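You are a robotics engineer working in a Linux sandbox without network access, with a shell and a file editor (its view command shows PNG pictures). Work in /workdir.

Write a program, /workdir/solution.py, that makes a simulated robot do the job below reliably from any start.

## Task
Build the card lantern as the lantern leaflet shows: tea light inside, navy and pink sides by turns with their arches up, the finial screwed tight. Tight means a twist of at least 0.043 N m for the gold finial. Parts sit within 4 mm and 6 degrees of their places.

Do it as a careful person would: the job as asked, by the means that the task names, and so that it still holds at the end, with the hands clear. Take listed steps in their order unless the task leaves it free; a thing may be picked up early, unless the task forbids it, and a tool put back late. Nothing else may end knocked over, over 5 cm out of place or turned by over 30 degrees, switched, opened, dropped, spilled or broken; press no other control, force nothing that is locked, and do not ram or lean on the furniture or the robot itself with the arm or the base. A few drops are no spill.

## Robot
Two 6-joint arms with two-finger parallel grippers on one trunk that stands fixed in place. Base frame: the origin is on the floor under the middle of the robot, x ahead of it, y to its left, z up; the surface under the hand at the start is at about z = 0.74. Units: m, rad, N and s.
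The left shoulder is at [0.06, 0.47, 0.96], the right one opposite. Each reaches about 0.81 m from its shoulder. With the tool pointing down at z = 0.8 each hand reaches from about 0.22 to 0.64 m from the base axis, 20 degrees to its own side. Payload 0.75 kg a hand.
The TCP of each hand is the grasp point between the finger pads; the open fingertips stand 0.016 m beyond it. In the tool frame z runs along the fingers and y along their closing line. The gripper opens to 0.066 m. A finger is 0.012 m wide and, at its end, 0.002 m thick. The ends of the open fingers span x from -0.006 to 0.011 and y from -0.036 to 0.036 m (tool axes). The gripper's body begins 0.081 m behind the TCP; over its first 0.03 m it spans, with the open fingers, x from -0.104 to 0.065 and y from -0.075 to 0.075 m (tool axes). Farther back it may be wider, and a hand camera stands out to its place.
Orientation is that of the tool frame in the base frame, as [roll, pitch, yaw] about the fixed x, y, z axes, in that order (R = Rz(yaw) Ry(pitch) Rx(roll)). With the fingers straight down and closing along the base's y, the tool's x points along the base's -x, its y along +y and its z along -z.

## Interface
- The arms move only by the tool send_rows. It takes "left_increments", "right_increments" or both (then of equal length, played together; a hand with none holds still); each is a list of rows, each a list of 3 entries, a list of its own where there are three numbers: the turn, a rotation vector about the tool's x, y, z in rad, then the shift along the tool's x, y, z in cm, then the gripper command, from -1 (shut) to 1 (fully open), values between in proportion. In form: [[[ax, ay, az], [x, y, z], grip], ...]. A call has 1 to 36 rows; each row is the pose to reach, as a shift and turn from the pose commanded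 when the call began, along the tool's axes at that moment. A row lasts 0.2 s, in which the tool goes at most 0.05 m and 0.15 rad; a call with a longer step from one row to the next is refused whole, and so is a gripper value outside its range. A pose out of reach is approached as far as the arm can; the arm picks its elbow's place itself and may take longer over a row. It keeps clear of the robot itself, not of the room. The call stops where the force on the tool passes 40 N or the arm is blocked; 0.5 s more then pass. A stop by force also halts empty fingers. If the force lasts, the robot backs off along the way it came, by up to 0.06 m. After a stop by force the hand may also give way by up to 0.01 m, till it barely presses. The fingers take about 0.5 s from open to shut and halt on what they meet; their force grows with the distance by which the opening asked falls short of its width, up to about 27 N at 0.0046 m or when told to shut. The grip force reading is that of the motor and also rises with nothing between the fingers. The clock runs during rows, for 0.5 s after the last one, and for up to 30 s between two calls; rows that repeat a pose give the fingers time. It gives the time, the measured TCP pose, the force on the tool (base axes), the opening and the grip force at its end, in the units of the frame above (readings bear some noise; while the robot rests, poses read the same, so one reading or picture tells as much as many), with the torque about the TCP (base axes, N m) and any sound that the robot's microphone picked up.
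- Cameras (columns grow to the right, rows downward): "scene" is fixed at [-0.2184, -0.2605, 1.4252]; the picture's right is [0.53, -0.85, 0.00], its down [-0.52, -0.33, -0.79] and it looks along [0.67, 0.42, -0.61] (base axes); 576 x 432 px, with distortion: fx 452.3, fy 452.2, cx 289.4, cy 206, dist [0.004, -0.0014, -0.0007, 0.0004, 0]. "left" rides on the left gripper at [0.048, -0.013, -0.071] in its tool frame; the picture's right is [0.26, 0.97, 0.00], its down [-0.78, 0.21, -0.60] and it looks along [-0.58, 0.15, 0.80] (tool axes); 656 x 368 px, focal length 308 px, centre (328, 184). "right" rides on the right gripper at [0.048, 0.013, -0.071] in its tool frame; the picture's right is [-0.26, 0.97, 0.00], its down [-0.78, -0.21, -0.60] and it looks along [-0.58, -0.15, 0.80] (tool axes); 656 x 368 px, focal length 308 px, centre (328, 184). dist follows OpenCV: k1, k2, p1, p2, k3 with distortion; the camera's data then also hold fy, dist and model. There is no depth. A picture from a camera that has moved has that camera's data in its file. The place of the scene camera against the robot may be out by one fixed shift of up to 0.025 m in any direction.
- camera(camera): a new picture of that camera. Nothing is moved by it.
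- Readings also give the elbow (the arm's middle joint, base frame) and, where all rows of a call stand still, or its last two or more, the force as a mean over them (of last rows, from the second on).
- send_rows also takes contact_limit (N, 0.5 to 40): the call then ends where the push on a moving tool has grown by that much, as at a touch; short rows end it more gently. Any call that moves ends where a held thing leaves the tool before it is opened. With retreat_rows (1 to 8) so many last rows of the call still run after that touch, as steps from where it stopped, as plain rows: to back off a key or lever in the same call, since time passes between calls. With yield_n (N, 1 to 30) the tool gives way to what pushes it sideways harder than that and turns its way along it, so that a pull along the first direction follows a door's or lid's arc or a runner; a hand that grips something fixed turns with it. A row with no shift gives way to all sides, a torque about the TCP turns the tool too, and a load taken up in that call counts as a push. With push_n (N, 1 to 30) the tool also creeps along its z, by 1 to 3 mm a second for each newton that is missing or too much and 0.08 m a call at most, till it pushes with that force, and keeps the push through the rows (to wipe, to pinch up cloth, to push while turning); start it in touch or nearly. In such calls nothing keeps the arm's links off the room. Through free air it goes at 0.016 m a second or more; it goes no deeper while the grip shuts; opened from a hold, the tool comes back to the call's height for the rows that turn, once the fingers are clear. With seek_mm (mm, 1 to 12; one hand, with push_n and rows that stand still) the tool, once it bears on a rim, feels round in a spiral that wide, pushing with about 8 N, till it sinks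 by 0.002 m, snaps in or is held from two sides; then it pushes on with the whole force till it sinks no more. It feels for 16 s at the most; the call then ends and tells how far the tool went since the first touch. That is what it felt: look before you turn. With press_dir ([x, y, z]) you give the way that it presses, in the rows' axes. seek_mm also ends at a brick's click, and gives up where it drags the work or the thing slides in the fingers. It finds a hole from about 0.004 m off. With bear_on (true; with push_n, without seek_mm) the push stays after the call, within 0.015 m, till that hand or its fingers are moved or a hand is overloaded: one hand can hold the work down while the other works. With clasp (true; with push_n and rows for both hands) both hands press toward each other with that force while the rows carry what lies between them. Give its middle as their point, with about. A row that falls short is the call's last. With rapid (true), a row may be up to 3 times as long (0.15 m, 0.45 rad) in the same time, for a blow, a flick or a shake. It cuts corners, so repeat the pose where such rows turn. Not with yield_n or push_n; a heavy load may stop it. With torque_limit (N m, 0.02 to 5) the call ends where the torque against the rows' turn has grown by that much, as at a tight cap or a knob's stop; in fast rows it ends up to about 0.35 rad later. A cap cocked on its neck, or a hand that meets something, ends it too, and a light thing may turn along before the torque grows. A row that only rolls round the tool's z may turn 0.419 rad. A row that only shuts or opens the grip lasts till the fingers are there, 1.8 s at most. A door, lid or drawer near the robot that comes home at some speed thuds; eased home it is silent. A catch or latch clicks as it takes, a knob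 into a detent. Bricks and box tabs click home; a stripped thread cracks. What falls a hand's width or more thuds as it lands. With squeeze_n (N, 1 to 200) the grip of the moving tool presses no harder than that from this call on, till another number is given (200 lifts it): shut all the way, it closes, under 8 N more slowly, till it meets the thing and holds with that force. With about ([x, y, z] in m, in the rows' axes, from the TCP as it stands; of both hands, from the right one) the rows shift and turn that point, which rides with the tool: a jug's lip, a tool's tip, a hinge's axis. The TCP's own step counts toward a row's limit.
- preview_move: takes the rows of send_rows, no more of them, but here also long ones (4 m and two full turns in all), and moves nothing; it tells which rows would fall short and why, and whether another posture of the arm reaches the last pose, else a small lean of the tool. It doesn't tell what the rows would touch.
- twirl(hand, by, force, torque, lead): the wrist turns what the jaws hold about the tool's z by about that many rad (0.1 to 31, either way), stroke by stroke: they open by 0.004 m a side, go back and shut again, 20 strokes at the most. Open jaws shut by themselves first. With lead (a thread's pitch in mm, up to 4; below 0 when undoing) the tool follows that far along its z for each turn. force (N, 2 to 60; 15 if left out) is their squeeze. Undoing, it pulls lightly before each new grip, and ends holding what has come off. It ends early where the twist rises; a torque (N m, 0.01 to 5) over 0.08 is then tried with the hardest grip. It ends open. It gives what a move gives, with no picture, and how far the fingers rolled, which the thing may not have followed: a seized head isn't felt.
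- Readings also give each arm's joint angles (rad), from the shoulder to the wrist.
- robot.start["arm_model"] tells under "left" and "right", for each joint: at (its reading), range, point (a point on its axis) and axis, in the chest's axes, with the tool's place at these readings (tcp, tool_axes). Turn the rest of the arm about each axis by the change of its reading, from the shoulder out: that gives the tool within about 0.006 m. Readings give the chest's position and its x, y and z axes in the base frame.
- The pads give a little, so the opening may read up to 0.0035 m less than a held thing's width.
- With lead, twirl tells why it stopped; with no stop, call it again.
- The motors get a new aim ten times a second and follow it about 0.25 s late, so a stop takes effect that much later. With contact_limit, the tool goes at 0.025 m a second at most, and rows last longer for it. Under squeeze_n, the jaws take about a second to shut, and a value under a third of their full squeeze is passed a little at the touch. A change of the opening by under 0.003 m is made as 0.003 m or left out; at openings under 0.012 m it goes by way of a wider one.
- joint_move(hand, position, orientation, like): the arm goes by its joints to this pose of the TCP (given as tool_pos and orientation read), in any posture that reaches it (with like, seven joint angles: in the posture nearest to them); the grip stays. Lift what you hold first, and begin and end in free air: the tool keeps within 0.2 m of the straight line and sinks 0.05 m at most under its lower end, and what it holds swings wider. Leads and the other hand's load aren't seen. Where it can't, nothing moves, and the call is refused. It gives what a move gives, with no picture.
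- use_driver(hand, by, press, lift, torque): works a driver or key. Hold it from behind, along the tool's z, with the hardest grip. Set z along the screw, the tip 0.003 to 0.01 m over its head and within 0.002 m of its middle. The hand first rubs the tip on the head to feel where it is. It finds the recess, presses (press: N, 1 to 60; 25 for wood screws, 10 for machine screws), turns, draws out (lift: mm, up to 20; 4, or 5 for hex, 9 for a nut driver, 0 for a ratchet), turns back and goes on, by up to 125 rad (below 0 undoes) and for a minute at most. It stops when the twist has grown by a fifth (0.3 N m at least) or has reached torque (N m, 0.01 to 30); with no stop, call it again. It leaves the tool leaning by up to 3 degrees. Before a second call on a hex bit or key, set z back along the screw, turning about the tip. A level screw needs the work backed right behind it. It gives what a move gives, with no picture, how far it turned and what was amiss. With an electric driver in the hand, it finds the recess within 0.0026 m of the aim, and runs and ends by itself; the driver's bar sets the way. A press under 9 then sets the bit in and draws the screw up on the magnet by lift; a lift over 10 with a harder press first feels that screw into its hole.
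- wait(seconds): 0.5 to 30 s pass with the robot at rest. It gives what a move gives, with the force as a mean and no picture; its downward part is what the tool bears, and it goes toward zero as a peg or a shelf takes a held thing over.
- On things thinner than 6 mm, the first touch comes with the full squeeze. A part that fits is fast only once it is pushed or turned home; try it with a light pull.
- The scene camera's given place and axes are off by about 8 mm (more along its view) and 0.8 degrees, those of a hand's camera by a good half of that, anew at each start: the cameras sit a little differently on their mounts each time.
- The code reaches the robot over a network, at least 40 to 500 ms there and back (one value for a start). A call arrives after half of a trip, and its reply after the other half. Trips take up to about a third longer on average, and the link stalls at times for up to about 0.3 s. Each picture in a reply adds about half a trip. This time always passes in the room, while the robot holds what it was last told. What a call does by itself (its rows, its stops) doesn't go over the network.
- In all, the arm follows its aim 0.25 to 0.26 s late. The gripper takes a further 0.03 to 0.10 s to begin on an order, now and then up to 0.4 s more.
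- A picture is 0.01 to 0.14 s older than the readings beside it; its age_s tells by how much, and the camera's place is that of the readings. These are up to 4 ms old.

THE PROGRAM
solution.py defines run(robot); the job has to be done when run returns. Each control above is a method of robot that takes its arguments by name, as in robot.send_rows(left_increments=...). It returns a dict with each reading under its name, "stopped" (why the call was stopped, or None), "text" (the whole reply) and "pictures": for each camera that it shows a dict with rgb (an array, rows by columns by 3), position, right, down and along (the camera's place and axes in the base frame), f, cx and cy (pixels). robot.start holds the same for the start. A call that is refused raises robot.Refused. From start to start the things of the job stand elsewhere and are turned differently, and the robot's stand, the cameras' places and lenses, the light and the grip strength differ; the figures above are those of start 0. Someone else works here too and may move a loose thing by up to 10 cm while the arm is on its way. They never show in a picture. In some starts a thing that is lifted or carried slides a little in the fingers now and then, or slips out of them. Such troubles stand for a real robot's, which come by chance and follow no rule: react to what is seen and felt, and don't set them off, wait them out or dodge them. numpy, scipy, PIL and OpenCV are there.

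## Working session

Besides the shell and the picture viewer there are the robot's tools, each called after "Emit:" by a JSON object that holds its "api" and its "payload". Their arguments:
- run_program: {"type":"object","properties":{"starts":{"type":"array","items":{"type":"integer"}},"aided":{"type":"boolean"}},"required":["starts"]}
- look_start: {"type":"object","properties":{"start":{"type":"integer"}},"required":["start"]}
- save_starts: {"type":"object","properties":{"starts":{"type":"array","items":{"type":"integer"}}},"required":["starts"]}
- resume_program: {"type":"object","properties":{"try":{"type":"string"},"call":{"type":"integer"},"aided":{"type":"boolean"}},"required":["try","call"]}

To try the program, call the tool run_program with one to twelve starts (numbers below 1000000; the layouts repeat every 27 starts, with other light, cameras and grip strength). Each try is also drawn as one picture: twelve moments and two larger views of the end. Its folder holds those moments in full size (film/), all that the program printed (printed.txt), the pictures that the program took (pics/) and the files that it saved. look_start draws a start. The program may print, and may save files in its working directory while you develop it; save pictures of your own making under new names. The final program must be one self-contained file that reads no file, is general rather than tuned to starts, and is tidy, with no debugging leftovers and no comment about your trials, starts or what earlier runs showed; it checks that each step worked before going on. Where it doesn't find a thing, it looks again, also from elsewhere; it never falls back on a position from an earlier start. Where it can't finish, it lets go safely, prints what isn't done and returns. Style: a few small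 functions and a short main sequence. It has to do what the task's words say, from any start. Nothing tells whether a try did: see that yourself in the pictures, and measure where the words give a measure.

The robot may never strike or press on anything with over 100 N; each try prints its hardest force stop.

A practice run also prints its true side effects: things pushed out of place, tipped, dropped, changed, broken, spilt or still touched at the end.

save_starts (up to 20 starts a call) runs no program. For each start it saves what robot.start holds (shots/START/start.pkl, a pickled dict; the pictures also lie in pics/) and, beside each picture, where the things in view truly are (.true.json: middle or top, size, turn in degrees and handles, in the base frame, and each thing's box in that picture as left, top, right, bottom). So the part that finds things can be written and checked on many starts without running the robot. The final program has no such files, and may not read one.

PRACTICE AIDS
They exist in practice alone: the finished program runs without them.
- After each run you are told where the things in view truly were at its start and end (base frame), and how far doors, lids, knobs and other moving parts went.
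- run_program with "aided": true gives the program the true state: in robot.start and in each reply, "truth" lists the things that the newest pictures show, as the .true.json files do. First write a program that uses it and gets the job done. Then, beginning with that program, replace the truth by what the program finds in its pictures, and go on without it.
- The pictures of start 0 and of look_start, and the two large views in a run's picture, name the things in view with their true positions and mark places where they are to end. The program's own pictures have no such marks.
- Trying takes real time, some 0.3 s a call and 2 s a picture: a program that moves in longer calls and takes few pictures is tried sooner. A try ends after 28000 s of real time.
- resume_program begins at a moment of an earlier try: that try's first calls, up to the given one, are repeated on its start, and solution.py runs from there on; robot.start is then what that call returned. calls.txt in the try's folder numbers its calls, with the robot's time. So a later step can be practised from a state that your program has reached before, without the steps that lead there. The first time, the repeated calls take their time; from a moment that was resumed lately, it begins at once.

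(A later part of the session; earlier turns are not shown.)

```bash
cd /workdir && cat src/4_arm.py src/5_plan.py
```

```text
# ------------------------------------------------------------------------ arms

class Arm(Node):
    """One arm. As a node it is the true tool frame, which lies off the readings."""

    def __init__(self, world, robot, side):
        super().__init__(world, None, EYE, doubt(0.5, 0.12))
        self.robot, self.side, self.sign = robot, side, 1 if side == 'left' else -1
        self.chain = Chain(1000 * np.array(robot.start['chest position']) + [60, 470 * self.sign, 0])
        self.offset, self.flex = world.states(np.array([1.5, 1.5, 1.5, 3.5, 2, 2]) * DEG), world.states([1.] * 4)
        self.camera = Node(world, self, HAND_CAMERA[side], doubt([3, 3, 6], 0.5))
        self.pads = Node(world, self, EYE, doubt(0, 0))
        self.q, self.held, self.exact = None, None, False
        self.way, self.trim = np.ones(6), np.zeros((2, 6))
        self.read(robot.start)
        self.command, self.grip = self.chain.tool(self.q - self.chain.sag(self.q)), self.opening / 33 - 1
        world.arms.append(self)

    def read(self, reply):
        turn = Rotation.from_euler('xyz', reply[self.side + '_orientation']).as_matrix()
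        rough = np.array(reply[self.side + '_joint angles'])[[0, 1, 3, 4, 5, 6]] * self.mirror()
        q = self.chain.solve(frame(turn, 1000 * np.array(reply[self.side + '_tool_pos'])), rough)
        q = rough if q is None or np.abs(q - rough).max() > 0.03 else q
        if self.q is not None:
            keep = np.exp(-0.005 - norm(q - self.q))
            self.world.loosen(self.index, doubt(0.5, 0.12) * np.sqrt(1 - keep ** 2), keep)
        self.q, self.opening = q, 1000 * reply[self.side + '_opening']

    def mirror(self):
        return np.array([-self.sign, 1, 1, -self.sign, 1, -self.sign])

    def depends(self):
        return [*self.index, *self.offset, *self.flex]

    def error(self, q, x):
        return x[self.offset] + self.chain.sag(q) * [0, *x[self.flex], 0]

    def pose(self, x=None, q=None):
        x, q = self.world.x if x is None else x, self.q if q is None else q
        return self.chain.tool(q + self.error(q, x)) @ self.local(x)

    def parts(self, q=None, opening=None):
        q = self.q if q is None else q
        upper, fore, tool = self.chain.links(q + self.error(q, self.world.x))
        opening = self.opening if opening is None else opening
        return hand_parts(tool @ self.local(), opening) + [(LINK, upper), (LINK, fore)]

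    def reach(self, T, near=None):
        """The readings at which the tool truly is at T, or None."""
        q = self.chain.solve(T @ inv(self.local()), np.array([0, 0, 0, 0, 1, 0]) if near is None else near)
        if q is None:
            return None
        q = q - self.error(q, self.world.x)
        return q if (q > Chain.LOW).all() and (q < Chain.HIGH).all() else None

    def line(self, start, end, near, step=8.):
        """Joint angles along the straight way between two tool poses, or None."""
        move, path = untwist(inv(start) @ end), [near]
        count = int(max(norm(move[:3]) / step, norm(move[3:]) / 0.06)) + 1
        for k in range(1, count + 1):
            q = self.reach(start @ twist(move * k / count), path[-1])
            if q is None or np.abs(q - path[-1]).max() > 0.45:
                return None
            path.append(q)
        return path[1:]

    def take(self, reply):
        for arm in self.world.arms:
            arm.read(reply)
        trace('reply', self, reply)
        return reply

    def send(self, commands):
        """Plays commanded tool poses as rows."""
        poses = [self.command]
        for T in commands:
            start, move = poses[-1], untwist(inv(poses[-1]) @ T)
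            count = int(max(norm(move[:3]) / 48, norm(move[3:]) / 0.149)) + 1
            poses += [start @ twist(move * (k + 1) / count) for k in range(count)]
        for k in range(1, len(poses), 36):
            moves = [untwist(inv(self.command) @ T).round(7) for T in poses[k:k + 36]]
            rows = [[m[3:].tolist(), (m[:3] / 10).tolist(), float(self.grip)] for m in moves]
            reply = self.take(self.robot.send_rows(**{self.side + '_increments': rows}))
            self.command = poses[k:k + 36][-1]
            if reply['stopped'] or any('out of reach' in key for key in reply):
                self.command, self.exact = self.chain.tool(self.q - self.chain.sag(self.q)), False
                if reply['stopped']:
                    raise Trouble(f'the {self.side} arm stopped: {reply["stopped"]}')
                return

    def aim(self, q):
        """The command that takes the arm to q against gravity and friction."""
        sag = self.chain.sag(q)
        friction = np.array([2.5, 8 + 340 * abs(sag[1]), 6, 3, 2.5, 3]) / 1000
        return self.chain.tool(q - sag + self.trim[0] + (friction + self.trim[1]) * self.way)

    def drive(self, path, free=True):
        """Follows joint angles, a row each. In free air, what it misses by trims the next moves."""
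        rows, furthest = [], self.q
        for q, ahead in zip(path, [*path[2:], path[-1], path[-1]]):
            back = ((furthest - ahead) * self.way > 0.002) & ((q - furthest) * self.way < 0.002)
            self.way = np.where(back, -self.way, self.way)
            furthest = np.where((q - furthest) * self.way > 0, q, furthest)
            rows.append(self.aim(q))
        trace('drive', self, path, free)
        self.send(rows)
        if free:
            error = np.clip(path[-1] - self.q, -0.02, 0.02)
            self.trim = np.clip(self.trim + [0.35 * error, 0.3 * error * self.way], -0.02, 0.02)

    def go(self, T, step=8., free=True):
        """Moves the tool straight to T."""
        path = self.line(self.pose(), T, self.q, step)
        if path is None:
            raise Trouble(f'the {self.side} arm cannot reach its aim')
        self.drive(path, free)

    def exert(self, q, point, force):
        """How far to command the joints beyond q for a force (N) at a point of the tool frame."""
        J = np.array([apply(self.chain.tool(q + d), point) - apply(self.chain.tool(q), point)
                      for d in 1e-5 * np.eye(6)])
        return Chain.SOFTNESS * (J @ force) / 10

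    def hold(self):
        """The pose of the held thing in the tool frame."""
        return self.pads.local() @ self.held.local()

    def miss(self, T, points):
        return norm(apply(self.pose(), points) - apply(T, points)).max()

    def settle(self, T, within=1.2, points=((0, 0, 0),), tries=4):
        """Moves to T and corrects until the points (tool frame) are that near their places."""
        for _ in range(tries):
            if self.miss(T, points) < within:
                break
            self.go(T)

    def jump(self, q):
        """Goes by the joints, which also makes the commanded pose known again."""
        self.command, self.exact, self.trim = self.chain.tool(q - self.chain.sag(q)), True, 0 * self.trim
        self.take(self.robot.joint_move(
            hand=self.side, position=(self.command[:3, 3] / 1000).tolist(),
            orientation=Rotation.from_matrix(self.command[:3, :3]).as_euler('xyz').tolist(),
            like=np.insert(q * self.mirror(), 2, 0).tolist()))

    def relax(self):
        """Stops pushing and pulling."""
        self.send([self.chain.tool(self.q - self.chain.sag(self.q))] * 2)

    def fingers(self, opening):
        before, self.grip = self.grip, float(np.clip(opening / 33 - 1, -1, 1))
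        if self.grip != before:
            self.send([self.command] * 2)

    def picture(self):
        return Picture(self.camera, self.robot.camera(camera=self.side)['pictures'][self.side])


# -------------------------------------------------------------------- planning

def pointing(azimuth, tilt):
    """A tool with a level closing line, leaning from straight down toward an azimuth (degrees)."""
    return rz(azimuth * DEG) @ ry((180 - tilt) * DEG)


def partner(arm):
    return next(a for a in arm.world.arms if a is not arm)


def load(arm, tool):
    return [(arm.held.shape, tool @ arm.hold())] if arm.held else []


def body(arm, q, opening=None):
    return Bulk(arm.parts(q, opening) + load(arm, arm.pose(q=q)))


def surroundings(arm, without=(), other=True):
    """All that the arm must keep clear of."""
    world, mate = arm.world, partner(arm)
    placed = world.placed([arm.held, *without] + ([] if other else [mate.held]))
    return Bulk(placed + [(ROOM, world.board.pose())] + (mate.parts() if other else []))


def strain(q):
    """How awkward a posture is: a stretched elbow, a straight wrist, joints near their ends."""
    if q is None:
        return np.inf
    over = [q[1] - 1.05, 1.6 - q[2], 0.9 - q[2], 0.7 - q[2], 0.5 - abs(q[4]), q[4] - 1.85, abs(q[3]) - 2, abs(q[5]) - 2]
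    return np.maximum(over, 0) ** 2 @ [300, 0.3, 12, 100, 16, 60, 3, 3]


def between(a, b, step):
    """Joint angles from a to b, so close that the hand moves by about `step` from one to the next."""
    count = int(np.abs(b - a) @ [550, 550, 450, 200, 250, 100] / step / 1.5) + 1
    return [a + (b - a) * k / count for k in range(1, count + 1)]


def route(arm, goal, margin=25.):
    """Joint angles to pass on a free way to the goal, or None."""
    room = surroundings(arm)
    ends = [(arm.pose(q=q)[:3, 3], room.gap(body(arm, q))) for q in (arm.q, goal)]

    def free(a, b):
        for q in sorted(between(a, b, 14), key=lambda _: RNG.random()):
            at = arm.pose(q=q)[:3, 3]
            if room.gap(body(arm, q)) < min(margin, *(0.7 * gap - 1 + 0.1 * norm(at - p) for p, gap in ends)):
                return False
        return True

    def exits(q):
        T, found = arm.pose(q=q), [q]
        back = unit((arm.chain.shoulder - T[:3, 3]) * [1, 1, 0])
        for up, far in ((60, 0), (50, 50), (130, 0), (130, 60), (20, 120), (130, 130), (220, 130)):
            via = arm.reach(shift(*(far * back + [0, 0, up])) @ T, q)
            if via is not None and np.abs(via - q).max() < 1.5 and free(q, via):
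                found.append(via)
        return found

    def length(way):
        return np.abs(np.diff(way, axis=0) * [3, 3, 2, 1, 1, 0.5]).max(1).sum()

    if free(arm.q, goal):
        return [goal]
    pairs = sorted(product(exits(arm.q), exits(goal)), key=lambda p: length([arm.q, *p, goal]))
    for middle in ([], [home(arm)]):
        for a, b in pairs:
            way = [a, *middle, b]
            if all(free(p, q) for p, q in zip(way, way[1:])):
                return [q for p, q in zip([arm.q, *way], [*way, goal]) if q is not p]
    return None


def home(arm):
    return arm.reach(shift(330, 330 * arm.sign, 1050) @ pointing(-25 * arm.sign, 15))


def travel(arm, goal, make_room=True):
    """Takes the arm through free air to these joint angles; the other one gives way if it has to."""
    if goal is None:
        raise Trouble(f'the {arm.side} arm cannot reach its aim')
    if not arm.exact:
        arm.jump(arm.q)
    crowded = Bulk(partner(arm).parts()).gap(body(arm, goal)) < 30
    way = None if crowded and make_room else route(arm, goal)
    if way is None and make_room:
        travel(partner(arm), home(partner(arm)), False)
        way = route(arm, goal)
    if way is None:
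        raise Trouble(f'no free way for the {arm.side} arm')
    trace('route', arm, way)
    arm.trim *= 0.3
    path = [q for a, b in zip([arm.q, *way], way) for q in [*between(a, b, 36), b]]
    arm.drive(path[:-1])
    if np.abs(arm.q - goal).max() > 0.3:
        arm.jump(goal)


def information(lens, T, shape, others):
    """What a picture would tell about the pose of a shape at T."""
    found = lens.visible(shape, T, others, 6.)
    if len(found[0]) < 10:
        return np.zeros((6, 6))
    J = (found[3][:, None] @ lens.flow(T, found[1]))[:, 0]
    return J.T * lens.weights(shape, T, *found) @ J


def views(arm, focus, clear):
    """Free postures from which the arm's camera looks at a point."""
    room, camera = surroundings(arm), HAND_CAMERA[arm.side]
    for azimuth, tilt, distance, low in product(range(-100, 101, 20), (-10, 5, 20, 35, 50), (170, 230, 310), (0, 0.35)):
        ray = distance * unit(np.array([0, -low, 1]))
        T = shift(*focus) @ pointing(azimuth - 30 * arm.sign, tilt) @ shift(*-apply(camera, ray))
        q = arm.reach(T)
        if q is not None and strain(q) < 1.5:
            hand = body(arm, q, 66)
            if room.gap(hand) > 20 and (clear is None or clear.gap(hand) > 20):
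                yield q


def station(arms, things, clear=None, elsewhere=False):
    """Takes a free hand to where its camera tells most about these things against the plinth; gives that arm."""
    world, lens = things[0].world, Lens(308, (328, 184), (656, 368))
    focus = np.mean([apply(t.pose(), t.shape.points).mean(0) for t in things], 0)
    targets = [(t, lever(t.shape.points[::5]), world.covariance(world.plinth, t)) for t in things]
    targets.append((world.plinth, lever(apply(inv(world.plinth.pose()), [focus])), np.diag(doubt(1, 0.3) ** 2)))
    rest = {(arm, t): world.placed([t]) + partner(arm).parts() for arm in arms for t, _, _ in targets}

    def outlook(arm, q):
        back, own, spread = inv(arm.pose(q=q) @ arm.camera.local()), arm.parts(q, 66), 0
        for t, L, S in targets:
            H = information(lens, back @ t.pose(), t.shape, Bulk([(s, back @ T) for s, T in rest[arm, t] + own]))
            spread += np.sqrt(np.einsum('nij,jk,nik->', L, np.linalg.solve(np.eye(6) + S @ H, S), L) / len(L))
        return spread * (1 + 0.1 * norm(q - arm.q) + 0.1 * strain(q))

    places = [(arm, q) for arm in arms for q in views(arm, focus, clear) if not elsewhere or norm(q - arm.q) > 0.5]
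    for arm, q in sorted(places, key=lambda place: outlook(*place)):
        if route(arm, q):
            trace('station', arm.side, q, outlook(arm, q))
            travel(arm, q, False)
            arm.fingers(66)
            return arm
    return arms[0]
```

```bash
cd /workdir && cat src/6_hands.py src/8_main.py
```

```text
# -------------------------------------------------------------------- handling

class Handling:
    """How a kind of part is handled.

    It has grasps and pairs of grasps for a handover, with their costs; a symmetry; the fingers' width on it and round
    it; the height by which it is lifted from its rest, and the heights between which it is led to its place.
    """

    def __init__(self, grasps, folds, width, opening, lift, heights=(0, 30), swaps=()):
        self.pairs = sorted([*[(cost, G, G) for cost, G in grasps], *swaps], key=lambda pair: pair[0])
        self.turns = [rz(2 * np.pi * k / folds) for k in range(folds)]
        self.width, self.opening, self.lift, self.heights = width, opening, lift, heights

    def holds(self, arm):
        return max(self.width - 4.5, 0.15) < arm.opening < self.width + 2


def pinch(point, azimuth, tilt):
    """The tool pose that has the middle of the pads at a point."""
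    return shift(*point) @ pointing(azimuth, tilt) @ shift(z=-6)


def deep(point, azimuth, tilt):
    """A pinch above a point that has the lowest corner of the fingertips at its height."""
    return pinch(np.add(point, [0, 0, 10 * np.cos(tilt * DEG) + 8.5 * np.sin(tilt * DEG)]), azimuth, tilt)


def stray(thing, T, F=EYE):
    """How far a thing is from the pose T, in mm and degrees along the axes F of that pose."""
    return untwist(inv(T @ F) @ thing.pose() @ F) / doubt(1, 1)


def look(arm, thing, also=()):
    """Measures the board, the plinth, a thing and others in one picture; tells whether that thing was seen."""
    picture, world = arm.picture(), arm.world
    picture.measure(world.board)
    if thing.parent is world.board:
        picture.measure(world.plinth, 0.75, False)
    elif not picture.measure(world.plinth) and picture.lacks(world.plinth):
        find(arm, world.plinth)
        raise Trouble('the plinth has been moved')
    return [picture.measure(t) for t in (thing, *also)][0]


def jolted(thing, mm, degrees):
    """Allows for a loose thing's having slid."""
    thing.world.loosen(thing.index, doubt([mm, mm, 0], [0, 0, degrees]), 1)


def shaken(things):
    """Allows for the wobble of parts that sit at their places, and for the plinth's having slid."""
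    for thing in things:
        thing.world.loosen(thing.index, doubt([0.15, 0.15, 0.05], [1.8, 1.8, 1.5]) if thing.shape is POST
                           else doubt([1, 1, 0.4], [0.3, 0.3, 2]))
    jolted(things[0].world.plinth, 0.5, 0.4)


def awkwardness(arm, room, T, opening, rise):
    """The cost of coming to a tool pose along the fingers and leaving it upward; infinite if it cannot be done."""
    q = arm.reach(T)
    ways = q is not None and [arm.line(T, end, q, 20) for end in (T @ shift(z=-40), shift(z=rise) @ T)]
    if not ways or not all(ways):
        return np.inf
    postures = [q, *ways[0], ways[1][-1]]
    gap = min(room.gap(Bulk(arm.parts(p, opening))) for p in postures)
    return max(strain(p) for p in postures) + max(8 - gap, 0) ** 2 / 12 if gap > 1.5 else np.inf


def lift(thing, way):
    return way.lift if thing.parent is thing.world.board else way.heights[1]


def choose(world, things, goal, way):
    """The cheapest plan for a goal on the plinth: the thing, and (arm, grasp, turn) at its rest and at the goal."""
    rooms = {(arm, thing): surroundings(arm, [thing], False) for arm, thing in product(world.arms, things)}
    (low, high), least, plan = way.heights, 30, None

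    def turned(arm, thing, T, G, rise):
        costs = [awkwardness(arm, rooms[arm, thing], T @ turn @ G, way.opening, rise) for turn in way.turns]
        return min(costs), (arm, G, way.turns[np.argmin(costs)])

    for (extra, G, H), arm in product(way.pairs, world.arms):
        if extra < least:
            last = arm if G is H else partner(arm)
            more, end = turned(last, things[0], world.plinth.pose() @ goal @ shift(z=low), H, high - low)
            for thing in things if extra + more < least else ():
                cost, start = turned(arm, thing, thing.pose(), G, lift(thing, way))
                if extra + more + cost < least:
                    least, plan = extra + more + cost, (thing, start, end)
    if plan is None:
        raise Trouble(f'there is no way to take the {things[0].name}')
    trace('plan', (least, *plan), goal)
    return plan


def grab(arm, thing, G, way):
    """Goes to a grasp and shuts the fingers, which turns the thing flat between them; checks the hold."""
    arm.go(thing.pose() @ G, 5)
    arm.settle(thing.pose() @ G)
    arm.fingers(0)
    trace('grab', thing.name, arm.opening)
    if not way.holds(arm):
        back_off(arm, way.opening)
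        raise Trouble(f'the {thing.name} is not between the fingers')
    error = untwist(inv(arm.pose()) @ thing.pose() @ G) * [1, 0, 1, 0, 1, 0]
    arm.pads.attach(arm, EYE, doubt([1.5, 0.3, 1.5], [1, 2, 1]))
    thing.attach(arm.pads, twist(error) @ inv(G), doubt(0.05, 0.05))
    arm.held = thing


def take_up(arm, thing, G, way):
    """Grabs the thing so that it stands upright in its holder and lifts it clear; lets go again if it sticks."""
    thing.source, rise = (thing.parent, thing.local()), lift(thing, way)
    thing.rest = thing.rest @ twist([0, 0, 0, *np.cross([0, 0, 1], G[:3, 1]) * (thing.local() @ G)[2, 1]])
    grab(arm, thing, G, way)
    start = arm.pose()
    arm.go(shift(z=20) @ start, 3, False)
    jolted(arm.world.board, 0.4, 0.07)
    trace('lifted', (arm.pose() - start)[:3, 3])
    if (arm.pose() - start)[2, 3] < 7:
        arm.send([arm.command] * 5)
    if (arm.pose() - start)[2, 3] < 7:
        arm.relax()
    if (arm.pose() - start)[2, 3] < 7:
        thing.put_back()
        back_off(arm, way.opening)
        raise Trouble(f'the {thing.name} sticks')
    arm.go(shift(z=rise) @ start, 4, False)


def back_off(arm, opening, distance=40):
    arm.held = None
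    arm.fingers(opening)
    arm.go(arm.pose() @ shift(z=-distance), 5)


def overviews(arm):
    """Takes pictures of the board from several sides."""
    for x, y, azimuth, tilt, distance in ((-20, 30, 30, 0, 300), (-20, 30, 80, 10, 230), (-20, 30, 50, 35, 230),
                                          (-20, 30, -10, 5, 250), (-70, 200, 15, 5, 290)):
        poses = [arm.world.board.pose() @ shift(x, y * arm.sign) @ pointing(-azimuth * arm.sign, tilt)
                 @ shift(*-apply(HAND_CAMERA[arm.side], (distance + far) * unit(np.array([0, -0.15, 1]))))
                 for far in (0, 40, 80)]
        for q in map(arm.reach, poses):
            if q is not None and surroundings(arm, other=False).gap(body(arm, q)) > 30:
                travel(arm, q)
                yield arm.picture()
                break


def find(arm, thing):
    """Searches for a thing that is not where it was, first from here and then from elsewhere."""
    def pictures():
        yield arm.picture()
        arm.go(shift(z=70) @ arm.pose(), 20)
        if not arm.held:
            arm.fingers(66)
        yield arm.picture()
        for eye in (arm, partner(arm)):
            yield from overviews(eye)

    for picture in pictures():
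        picture.measure(arm.world.board)
        if picture.spot(thing) or picture.measure(thing, 0.6):
            return
    raise Trouble(f'the {thing.name} is nowhere to be seen')


def approach(world, thing, goal, way):
    """Brings a hand before the thing, wherever that lies by now; gives the arm and its grasp, and keeps the plan."""
    arm, confirmed = world.arms[1], False
    for _ in range(5):
        if not thing.parent:
            find(arm, thing)
        _, (arm, G, turn), world.plan = choose(world, [thing], goal, way)
        thing.turn(turn)
        expected = thing.pose()
        arm.fingers(way.opening)
        travel(arm, arm.reach(expected @ G @ shift(z=-40)))
        if not look(arm, thing) and not confirmed:
            find(arm, thing)
            confirmed = norm(stray(thing, expected)[:3]) < 3
        elif norm(stray(thing, expected)) < 15:
            return arm, G
    raise Trouble(f'the {thing.name} is not seen well enough')


def hand_over(giver, G, way):
    """Passes the held thing to the other hand, which takes it from the opposite side."""
    world, thing, taker, given = giver.world, giver.held, partner(giver), inv(giver.hold())
    turn = min(way.turns, key=lambda R: (R @ G)[:, 2] @ given[:, 2])
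    room = Bulk(world.placed([thing]) + [(ROOM, world.board.pose())])

    def cost(T):
        postures = [(arm, arm.reach(T @ grasp @ shift(z=-z)))
                    for arm, grasp in ((giver, given), (taker, turn @ G)) for z in (0, 50)]
        if any(q is None for _, q in postures):
            return np.inf
        return sum(strain(q) + 0.1 * norm(q[3:]) + max(30 - room.gap(body(arm, q)), 0) for arm, q in postures)

    places = [shift(x, y, z) @ rz((yaw - 90 * giver.sign - heading(given[:, 2])) * DEG)
              for x, y, z, yaw in product((330, 370, 410), (-50, 0, 50), (880, 930), (-15, 0, 15))]
    travel(giver, giver.reach(min(places, key=cost) @ given))
    inspect(giver, taker)
    taker.fingers(way.opening + 6)
    travel(taker, taker.reach(thing.pose() @ turn @ G @ shift(z=-50)), False)
    grab(taker, thing, turn @ G, way)
    thing.turn(turn)
    back_off(giver, way.opening + 6, 50)


def fetch(world, thing, goal, way):
    """Gets the thing into the hand that is to set it; gives that arm and the goal turned to suit."""
    if thing.parent not in [*world.named('roof'), *(arm.pads for arm in world.arms)]:
        arm, G = approach(world, thing, goal, way)
        take_up(arm, thing, G, way)
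    arm, G, turn = world.plan
    if partner(arm).held:
        hand_over(partner(arm), G, way)
    return arm, goal @ turn


def inspect(arm, eye, also=(), clear=None):
    """Measures anew how the thing lies in the fingers, with the hand's own camera or the other one."""
    for again, slip in enumerate((1, 3, 6)):
        arm.world.loosen(arm.pads.index, slip * doubt([0.7, 0.1, 0.7], [0.3, 1.5, 0.3]), 1)
        if eye is not arm:
            station([eye], [arm.held, *also], clear, again)
        if look(eye, arm.held, also):
            return
    raise Trouble(f'the {arm.held.name} is not seen in the fingers')


def guide(arm, steps, hold=None):
    """Leads the held thing through (pose, force) steps."""
    hold, q, path = arm.hold() if hold is None else hold, arm.q, []
    for T, force in steps:
        q = arm.reach(T @ inv(hold), q)
        if q is None:
            raise Trouble(f'the {arm.side} arm cannot reach its aim')
        path.append(q + arm.exert(q, hold[:3, 3], force))
    arm.drive(path, False)


def carry(arm, T, step=5.):
    arm.go(T @ inv(arm.hold()), step)


def sweep(arm, poses):
    """The room that the arm takes up now and with the held thing at these poses."""
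    postures = [arm.reach(T @ inv(arm.hold())) for T in poses]
    return Bulk([part for q in [arm.q, *postures] for part in arm.parts(q)])


def release(arm, opening, goal, sigmas):
    """Relaxes, lets go of a thing that sits at its goal and draws back along the fingers."""
    world, thing = arm.world, arm.held
    world.fuse(world.plinth, thing, goal, np.diag((sigmas + doubt([0.3, 0.3, 1], 0.5)) ** -2), np.zeros(6))
    arm.relax()
    thing.attach(world.plinth, goal, sigmas)
    back_off(arm, opening)


def sits(eye, thing, also=()):
    """Tells by a picture, if need be from elsewhere, whether a thing that was let go sits at its place."""
    for again in range(3):
        if again:
            thing.world.loosen(thing.index, doubt([1, 1, 3], 1), 1)
            eye = station(thing.world.arms, [thing], None, True)
        seen = look(eye, thing, also)
        off = stray(thing, thing.parent.pose() @ thing.rest)
        trace('VERIFY', thing.name, seen, off, fmt(thing.world.plinth.local()))
        if seen and norm(off[:3]) < 2.5 and norm(off[3:5]) < 4:
            return True
    return False


def verify(eye, thing, also=()):
    if not sits(eye, thing, also):
        raise Trouble(f'the {thing.name} does not sit at its place')

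# --------------------------------------------------------------------- the job

STEPS = [('tea light', RECESS, BY_THE_SIDES, set_tea_light),
         *[('post', SOCKETS[k] @ shift(z=4), BY_THE_SHAFT, set_post) for k in (5, 4, 0, 3, 1, 2)],
         *[('navy side', SIDES[k], BY_THE_TOP, set_side) for k in (5, 3, 1)],
         *[('pink side', SIDES[k], BY_THE_TOP, set_side) for k in (0, 2, 4)],
         ('crown ring', CROWN, BY_THE_WALL, set_lid),
         ('roof', CROWN, BY_THE_BOSS, set_lid),
         ('finial', CROWN @ shift(z=BOSS_TOP), BY_THE_BARREL, set_finial)]


def lay_out(world, scene):
    """Finds the board roughly in the scene picture and enters the kit, with the parts that have holders in them."""
    camera = Node(world, None, frame(np.transpose([scene[axis] for axis in ('right', 'down', 'along')]),
                                     1000 * np.array(scene['position'])), doubt(0, 0))
    board = world.board = Thing(world, 'board', BOARD)
    Picture(camera, scene).locate()
    world.plinth = Thing(world, 'plinth', PLINTH, board, EYE, doubt([0.3, 0.3, 0.05], [0.02, 0.02, 0.2]))
    for T in STAND:
        Thing(world, 'post', POST, board, T, doubt([0.3, 0.3, 0.1], [1, 1, 2]))
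    for T in RACK:
        Thing(world, 'side', CARD, board, T @ ry(-1.3 * DEG), doubt([0.5, 1, 0.1], [0.2, 1.5, 1]))
    Thing(world, 'crown ring', RING, board, RING_REST, doubt([1, 1, 0.2], [0.2, 0.2, 1]))
    for name, shape in (('roof', ROOF), ('tea light', TEA_LIGHT), ('finial', FINIAL)):
        Thing(world, name, shape)


def survey(world):
    """Looks the board over: finds the loose parts, tells the sides apart, and learns the arms' and cameras' errors."""
    votes = {card: np.zeros(len(PALETTE)) for card in world.named('side')}
    for arm in world.arms:
        arm.fingers(66)
        travel(arm, home(arm), False)
    for arm in world.arms:
        known = False
        for k, picture in enumerate(overviews(arm)):
            if k == 0:
                picture.fingertips()
            known = picture.measure(world.plinth, 0.5 if known else 0.7) or known
            if known:
                picture.measure(world.board)
                for thing in world.things[1:]:
                    if thing in votes:
                        votes[thing] += np.bincount(picture.shows(thing), minlength=len(PALETTE))
                    elif not thing.parent:
                        picture.spot(thing)
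        if not known:
            raise Trouble('the plinth is not seen')
        travel(arm, home(arm))
    for card, count in votes.items():
        card.name = 'navy side' if count[NAVY] > count[PINK] else 'pink side'
        trace(' colour', card.name, count)
    if len(world.named('navy side')) != 3:
        raise Trouble('the colours of the sides are not clear')


def recover(world, thing, way):
    """After a failure: a thing that has left the fingers is first looked for where it came from."""
    for arm in world.arms:
        if arm.held and not way.holds(arm):
            arm.held = None
            thing.put_back()


def assemble(world, name, goal, way, setter):
    """Fetches a part and sets it at its goal, in several goes if need be."""
    things = [t for t in world.named(name) if t.parent is not world.plinth]
    thing = choose(world, things, goal, way)[0] if len(things) > 1 else things[0]
    for _ in range(8):
        try:
            return setter(*fetch(world, thing, goal, way))
        except Trouble as why:
            print(f'Once more, since {why}.')
            recover(world, thing, way)
    raise Trouble(f'the {name} could not be set')


def put_down(arm):
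    """Sets what the hand still holds on a free patch of the mat."""
    world, room = arm.world, surroundings(arm, other=False)
    places = [world.board.pose() @ shift(x, y) @ rz(a * DEG)
              for x, y, a in product((-150, -110), range(-240, 241, 60), range(0, 360, 30))]

    def cost(T):
        q = arm.reach(T @ shift(z=25) @ inv(arm.hold()))
        return np.inf if q is None else strain(q) - room.gap(body(arm, q))

    T = min(places, key=cost)
    travel(arm, arm.reach(T @ shift(z=25) @ inv(arm.hold())))
    feed(arm, T, 1.)
    arm.held.attach(world.board, inv(world.board.pose()) @ T, doubt(2, 2))
    back_off(arm, min(arm.opening + 14, 66))


def clear_hands(world):
    for arm in sorted(world.arms, key=lambda a: not a.held):
        try:
            if arm.held:
                put_down(arm)
            travel(arm, home(arm))
        except (Trouble, arm.robot.Refused) as why:
            print(f'The {arm.side} hand is not clear: {why}.')


def run(robot):
    world, todo = World(), list(STEPS)
    for side in ('left', 'right'):
        Arm(world, robot, side)
    lay_out(world, robot.start['pictures']['scene'])
    try:
        survey(world)
        while todo:
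            assemble(world, *todo[0])
            todo.pop(0)
        print('The lantern is built.')
    except Exception as why:
        print(f'Stopped, since {why}. Not done: {", ".join(step[0] for step in todo)}.')
    clear_hands(world)
```

```bash
cd /workdir && cat src/7_steps.py
```

```text
# ------------------------------------------------------------------- the steps

DOWN, FREE = np.array([0, 0, -1.]), np.zeros(3)
BY_THE_SIDES = Handling(
    [(0.04 * tilt, pinch((0, 0, 15.5), 0, tilt) @ shift(-2, 0, -5)) for tilt in (20, 30, 40)],
    folds=18, width=37, opening=60, lift=40)
BY_THE_SHAFT = Handling(
    [(0.16 * (height - 38) + 0.02 * abs(tilt - 42), pinch((-1.5, 0, height), azimuth, tilt))
     for azimuth, height, tilt in product((90, 270), (38, 46, 58), (28, 35, 42, 50, 58, 66))],
    folds=3, width=14, opening=26, lift=32,
    swaps=[(4 + 0.02 * abs(tilt - 44), pinch((-1.5, 0, 100), azimuth, 50), pinch((-1.5, 0, 38), -azimuth, tilt))
           for azimuth, tilt in product((90, 270), (42, 50, 58))])
BY_THE_TOP = Handling(
    [(0.02 * tilt + 2 * (y < 0), pinch((0, y, 92), 90, tilt)) for y in (6, -15) for tilt in range(20, 71, 10)],
    folds=2, width=2, opening=14, lift=25, heights=(34, 120),
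    swaps=[(4 + 0.04 * abs(a - 50) + 0.04 * abs(b - 40), pinch((0, -15, 92), 90, a), pinch((0, -15, 92), 90, b))
           for a, b in product(range(30, 71, 10), repeat=2) if a + b >= 90])
BY_THE_EDGE = Handling(
    [(0.02 * tilt + 0.2 * (z - 96), pinch((0, y, z), 90, tilt))
     for y, z, tilt in product((0, 6, 12), (96, 99, 102), range(10, 71, 10))],
    folds=2, width=2, opening=12, lift=0, heights=(-5, 10))
BY_THE_WALL = Handling(
    [(0.02 * tilt + height + 3, deep((44.15, -2 * np.sin(azimuth * DEG), height), azimuth, tilt))
     for azimuth, height, tilt in product((90, 270), (-3, 2), (20, 30, 40, 50, 58, 66))],
    folds=6, width=29.5, opening=42, lift=30)
BY_THE_BOSS = Handling(
    [(0.02 * tilt, deep((0, -1, 39), 90, tilt)) for tilt in range(20, 71, 10)],
    folds=6, width=25.8, opening=42, lift=30)
BY_THE_BARREL = Handling(
    [(0.1 * abs(tilt - 40), deep((0, 0, 2.8), 0, tilt)) for tilt in (30, 40, 50, 60)],
    folds=18, width=22, opening=40, lift=30, heights=(6, 25))


def upon(base, goal):
    """A goal on the plinth as it lies on a part that sits a little off its own place."""
    return base.pose() @ inv(base.rest) @ goal


def feed(arm, T, force=2.):
    """Lowers the held thing to T in short stretches, so that it never presses hard; gives the height that is left."""
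    height = stray(arm.held, T)[2]
    while height > -2:
        guide(arm, [(T @ shift(z=max(height - d, -1)), force * DOWN) for d in range(1, 6)])
        before, height = height, stray(arm.held, T)[2]
        trace(' feed', stray(arm.held, T))
        if height > before - 1 or height < 1:
            break
    return height


def set_tea_light(arm, goal):
    """Stirs the tea light into the plinth's recess."""
    world, light = arm.world, arm.held
    travel(arm, arm.reach(world.plinth.pose() @ goal @ shift(z=25) @ inv(arm.hold()) @ shift(z=-20)))
    inspect(arm, arm)
    T = world.plinth.pose() @ goal
    carry(arm, T @ shift(z=9))
    trace(' hover', stray(light, T))
    guide(arm, [(T @ shift(z=h), FREE) for h in (7, 5.5)]
          + [(T @ shift(*xy, 4), DOWN) for xy in [*ngon(1.3, 8), (0, 0)]])
    trace(' stir', stray(light, T))
    height = feed(arm, T, 1.)
    jolted(world.plinth, 1.5, 1)
    if height > 3:
        arm.go(shift(z=25) @ arm.pose(), 3, False)
        raise Trouble('the tea light does not go into the recess')
    release(arm, 60, goal, doubt([0.7, 0.7, 2], [3, 3, 0.1]))
    verify(arm, light)


def set_post(arm, goal):
    """Dips the leaning post's low corner into the socket, pushes it into the socket's corner and stands it up."""
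    world, post = arm.world, arm.held
    F = max((rz(a * DEG) for a in (60, 180, 300)), key=lambda R: abs((arm.hold() @ R)[1, 0]))

    def at(u, v, h, lean=11.):
        return world.plinth.pose() @ goal @ F @ shift(u, v, h) @ ry(lean * DEG) @ inv(F)

    def where():
        trace(' at', stray(post, at(0, 0, 0, 0), F))
        return stray(post, at(0, 0, 0, 0), F)

    def give_up():
        """Lifts the post, and has the other camera see how far it has slid through the fingers."""
        jolted(world.plinth, 3, 2.5)
        arm.go(shift(z=22) @ arm.pose(), 3, False)
        world.loosen(post.index, doubt([0, 0, 8], 0), 1)
        inspect(arm, partner(arm), (), sweep(arm, [at(0, 0, 0, 0), at(0, 0, 50)]))
        raise Trouble('the post does not go into its socket')

    travel(arm, arm.reach(at(-4.5, 0, 26) @ inv(arm.hold()) @ shift(z=-25)))
    world.loosen(post.index, doubt([0, 0, 4], 0), 1)
    inspect(arm, arm)
    carry(arm, at(-4.5, 0, 21), 4)
    ahead = (at(0, 0, 0, 0) @ F)[:3, 0]
    guide(arm, [(at(-4.5, 0, h), f * DOWN) for h, f in ((19, 0), (17, 0), (15.5, 0), (14.5, 0), (14, 0.6), (14, 1.5))]
          + [(at(u, 0, 13.5), 1.5 * DOWN) for u in (-3, -1.5, 0)])
    for push in (0.8, 1.5, 2.3):
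        u, _, h = where()[:3]
        if h > 17.5:
            give_up()
        if u > 1.8 or h < 11:
            break
        guide(arm, [(at(0, v, 13), 1.5 * DOWN + push * ahead) for v in (0, 1, 1, 0, -1, -1, 0)])
    u = where()[0]
    guide(arm, [(at(u, 0, 13 - 4 * f, 11 * (1 - f)), 2.5 * DOWN + (1 - f) * ahead) for f in np.linspace(0, 1, 10)])
    if where()[2] > 10.5 or abs(feed(arm, world.plinth.pose() @ goal)) > 3:
        give_up()
    jolted(world.plinth, 3, 2.5)
    release(arm, 26, goal, doubt([0.2, 0.2, 2], [1.5, 1.5, 2]))
    verify(arm, post)


def work_down(card):
    """Grips a card that hangs wedged between its posts and wags it, so that its edges find the grooves."""
    world = card.world
    arm, G = approach(world, card, card.local(), BY_THE_EDGE)
    goal = card.rest
    grab(arm, card, G, BY_THE_EDGE)
    T = world.plinth.pose() @ goal
    top = stray(card, T)[2]
    for swing in (4, 6):
        height = stray(card, T)[2]
        guide(arm, [(T @ shift(z=max(height - k / 8, top - 5)) @ rz(swing * DEG * np.sin(k * np.pi / 18)), 0.5 * DOWN)
                    for k in range(1, 37)])
        trace(' wag', height, stray(card, T))
        if stray(card, T)[2] < top - 4:
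            break
    jolted(world.plinth, 1.5, 2)
    release(arm, 12, goal, doubt([0.3, 0.5, 8], 1))
    return arm


def set_side(arm, goal):
    """Swings the card into the grooves like a door, one edge after the other, and rocks it down them."""
    world, card, eye = arm.world, arm.held, partner(arm)
    posts = [min(world.named('post'), key=lambda p: norm(p.local()[:3, 3] - apply(goal, [0, y, 0]))) for y in (26, -26)]

    def at(across, along, h, angle=0.):
        """The card with the foot of its leading edge at this point."""
        return world.plinth.pose() @ goal @ shift(across, along, h) @ rz(angle * DEG) @ shift(0, -23, 0)

    def groove(post, h):
        across, along, _ = apply(inv(at(0, 23, 0)) @ post.pose(), [0, 0, h + 14])
        return across, abs(along) - 5.5

    def give_up(why):
        carry(arm, at(0, 23, 122))
        raise Trouble(f'the {card.name} {why}')

    def depth(height):
        """How deep the card's lower corners are in both grooves; they have to be at about this height."""
        shaken(posts)
        jolted(world.plinth, 1, 0.3)
        world.loosen(arm.pads.index, doubt([0.2, 0.05, 0.2], [0.2, 0.5, 0.2]), 1)
        seen = look(eye, card, posts)
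        corners = apply(inv(at(0, 23, 0)) @ card.pose(), [[0, 23, 0], [0, -23, 0]])
        trace(' depth', seen, corners.ravel(), np.array([(abs(y) - groove(p, h)[1], groove(p, h)[0]) for p, (_, y, h) in zip(posts, corners)]).ravel())
        if corners[:, 2].max() > height + 13:
            give_up('is caught on a post')
        return [seen * (abs(y) - groove(post, h)[1]) for post, (_, y, h) in zip(posts, corners)]

    def slide(top, end, rocking):
        phases = np.linspace(0, 1, 21 if rocking else 13)[1:]
        levers = top + (end - top) * phases + 7
        leans = rocking * np.minimum(2.8 / levers, 3 * DEG) * np.sin(3 * np.pi * phases)
        guide(arm, [(at(0, 23, -7) @ ry(lean) @ shift(z=h), FREE) for lean, h in zip(leans, levers)])

    out = np.sign(goal[:2, 0] @ goal[:2, 3])
    s = min((out, -out), key=lambda s: strain(arm.reach(at(0, 27, 122, 22 * s) @ inv(arm.hold()))) + 0.3 * (s != out))
    travel(arm, arm.reach(at(0, 16, 124, 22 * s) @ inv(arm.hold())))
    shaken(posts)
    inspect(arm, eye, posts, sweep(arm, [at(0, 23, h) for h in (120, 70, 32)]))
    n, mouth = groove(posts[0], 100)
    for h in (113, 92):
        carry(arm, at(n - s, min(16, mouth - 4), h, 22 * s), 3)
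        trace(' door', stray(card, at(n - s, min(16, mouth - 4), h, 22 * s)))
    if stray(card, at(0, 23, 92))[2] > 9:
        give_up('is caught on a post')
    guide(arm, [(at(*door), FREE) for door in [(n - s, e, 92, 22 * s) for e in np.linspace(17, 25, 6)]
                + [(n + d * s, 25.5, 92, 22 * s) for d in np.linspace(-0.5, 2, 4)]
                + [(n + 2 * s * f, 27, 92, 22 * s * f) for f in (1 + np.cos(np.linspace(0, np.pi, 17))) / 2]
                + [(n * (1 - f), 27 - 4 * f, 92 - 4 * f) for f in np.linspace(0, 1, 5)]])
    engaged = depth(88)
    for top, end in ((88, 52), (52, 32)):
        slide(top, end, min(engaged) < 1.3)
        engaged = depth(end)
    if max(engaged) < 0.8:
        give_up('does not go into its grooves')
    trace('wedge', arm, at)
    release(arm, 14, goal, doubt([0.3, 0.5, 12], 1))
    for _ in range(3):
        shaken(posts)
        if sits(eye, card, posts):
            return
        eye = work_down(card)
    verify(eye, card, posts)


def set_lid(arm, goal):
    """Lowers the ring onto the posts, or the roof into the ring, while the other hand's camera watches."""
    world, lid, eye = arm.world, arm.held, partner(arm)
    beneath = world.named('post' if lid.shape is RING else 'crown ring')

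    def at(h, x=0., y=0.):
        return (world.plinth.pose() @ goal if lid.shape is RING else upon(beneath[0], goal)) @ shift(x, y, h)

    def watch():
        shaken(beneath)
        world.loosen(arm.pads.index, doubt(0.2, [0.2, 1, 0.2]), 1)
        look(eye, lid, beneath)
        trace(' lid', stray(lid, at(0)), fmt(arm.pads.local()))
        return stray(lid, at(0))

    travel(arm, arm.reach(at(34) @ inv(arm.hold())))
    shaken(beneath)
    if lid.shape is ROOF:
        inspect(arm, arm, beneath)
    inspect(arm, eye, beneath, sweep(arm, [at(0), at(15)]))
    carry(arm, at(15), 3)
    watch()
    for h in (12, 10):
        carry(arm, at(h), 1)
    guide(arm, [(at(h), DOWN * (h < 8)) for h in (8.5, 7.5, 6.5, 5.5, 4.5, 4.5)])
    for radius in (1.5, 3, 0):
        off = watch()
        if off[2] < 5 and norm(off[3:5]) < 1.5:
            feed(arm, at(0), 1.5)
            release(arm, 42, goal, doubt([1, 1, 2], 1))
            shaken(beneath)
            return verify(eye, lid, beneath)
        if radius:
            guide(arm, [(at(5, *xy), DOWN) for xy in [*ngon(radius, 12), (radius, 0), (0, 0)]])
    carry(arm, at(25))
    raise Trouble(f'the {lid.name} does not go home')


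class Screw:
    """Turns the finial on the roof's stud by swinging the hand round it."""

    def __init__(self, arm, goal):
        self.arm, self.world, self.goal = arm, arm.world, goal
        self.roof, self.finial = self.world.named('roof')[0], self.world.named('finial')[0]
        self.axis, self.hold = shift(*upon(self.roof, goal)[:3, 3]), arm.hold() if arm.held else inv(self.world.plan[1])
        arc = {heading(goal[:, 0]): arm.reach(self.at(heading(goal[:, 0]), 0) @ inv(self.hold))}
        for _ in range(26):
            cost, angle, q = min(self.further(end + step, arc[end]) for end, step in ((min(arc), -5), (max(arc), 5)))
            if cost < 3:
                arc[angle] = q
        if len(arc) < 6:
            raise Trouble('the hand has no room to turn the finial')
        self.first, self.last, self.posture = max(arc), min(arc), arc[max(arc)]

    def further(self, angle, near):
        """The strain of swinging on from a posture to this angle, the angle, and the posture there."""
        low, high = [self.arm.reach(self.at(angle, h) @ inv(self.hold), near) for h in (0, 24)]
        cost = max(strain(low), strain(high))
        return cost if cost < 3 and np.abs(low - near).max() < 0.3 else np.inf, angle, low

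    def at(self, angle, h):
        return self.axis @ shift(z=h) @ rz(angle * DEG)

    def height(self):
        return (inv(upon(self.roof, self.goal)) @ self.finial.pose())[2, 3]

    def swing(self, a, b, force, step=7.5, sink=0.):
        guide(self.arm, [(self.at(x, self.height() - sink), force * DOWN)
                         for x in np.linspace(a, b, int(abs(a - b) / step) + 2)[1:]], self.hold)

    def watch(self, centre=True):
        """Measures the roof and the finial; gives the roof's heading."""
        shaken([self.roof])
        jolted(self.world.plinth, 0.5, 1 if centre else 4)
        look(self.arm, self.roof, [self.finial])
        if centre:
            self.axis = shift(*upon(self.roof, self.goal)[:3, 3])
            self.hold = self.arm.hold() if self.arm.held else self.hold
        trace(' screw', True, '%.2f' % self.height(), fmt(inv(self.axis) @ self.finial.pose()), '%.1f' % (untwist(upon(self.roof, EYE))[5] / DEG))
        return heading(upon(self.roof, EYE)[:, 0])

    def start(self):
        """Sets the finial on the stud with a first stroke, and leaves it there."""
        arm = self.arm
        travel(arm, arm.reach(self.at(self.first, 24) @ inv(self.hold), self.posture))
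        inspect(arm, arm, [self.roof])
        for h in (15, 12, 10.5):
            if h > 11:
                self.watch()
            carry(arm, self.at(self.first, h), 1 if h < 15 else 3)
        guide(arm, [(self.at(self.first, h), DOWN * (h < 8)) for h in (9.5, 8.5, 7.5, 6.5, 6, 6)])
        self.swing(self.first, self.last, 1.5, sink=0.5)
        self.world.loosen(arm.pads.index, doubt(0.4, [0.2, 1, 0.2]), 1)
        self.watch()
        if self.height() > 6.7 or norm((inv(self.axis) @ self.finial.pose())[:2, 3]) > 1.5:
            arm.go(shift(z=20) @ arm.pose(), 3, False)
            raise Trouble('the finial does not take the thread')
        height, arm.held, self.hold = self.height(), None, inv(self.world.plan[1])
        self.finial.attach(self.roof, shift(z=BOSS_TOP), doubt([0.1, 0.1, 0.5], [0.5, 0.5, 0.1]))
        self.world.x[self.finial.index[2]] = height
        self.regrip(self.last)

    def rejoin(self):
        """Brings the open hand back round a finial that is on its thread."""
        self.arm.fingers(40)
        travel(self.arm, self.arm.reach(self.at(self.first, 30) @ inv(self.hold), self.posture))
        self.watch()
        self.arm.go(self.at(self.first, self.height()) @ inv(self.hold), 3)

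    def regrip(self, angle):
        """Lets go, swings back from that angle and looks; gives the heading of the roof at rest."""
        self.arm.fingers(36)
        self.swing(angle, self.first, 0)
        self.world.loosen(self.finial.index, doubt([0, 0, 0.3], 0), 1)
        return self.watch()

    def run_down(self):
        """Screws with long strokes till less than a turn is left; the thread's pitch is 1 mm."""
        stroke = (self.first - self.last) / 360
        for turns in np.arange(0, 11, stroke):
            if self.height() < 0.9:
                return
            if turns > 3 and self.height() > 5.5:
                self.finial.attach(self.world.plinth, inv(self.world.plinth.pose()) @ self.finial.pose(), doubt(0.5, 1))
                break
            self.arm.fingers(0)
            self.swing(self.first, self.last, 1)
            self.world.x[self.finial.index[2]] -= stroke
            self.regrip(self.last)
        back_off(self.arm, 40)
        raise Trouble('the finial does not go down the thread')

    def tighten(self):
        """Presses the lantern onto the mat and turns on in short steps, till the fingers slip or the plinth does.

        Either takes several times the twist that is asked for. The plinth's slip shows in the roof's heading.
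        """
        rest = self.watch()
        for _ in range(int(640 / (self.first - self.last))):
            self.arm.fingers(0)
            angle, drag = self.first, 0
            while angle > self.last and drag < 6:
                before, angle = angle, max(angle - (12 if drag < 1.2 else 6), self.last)
                self.swing(before, angle, 3.5, 4)
                drag = rest - self.watch(False)
            rest = self.regrip(angle)
            if drag >= 6 and self.height() < 0.5:
                break
        back_off(self.arm, 40)
        if self.height() > 0.5:
            raise Trouble('the finial does not seat')


def set_finial(arm, goal):
    travel(partner(arm), home(partner(arm)))
    screw = Screw(arm, goal)
    if arm.held:
        screw.start()
    else:
        screw.rejoin()
    screw.run_down()
    screw.tighten()
```

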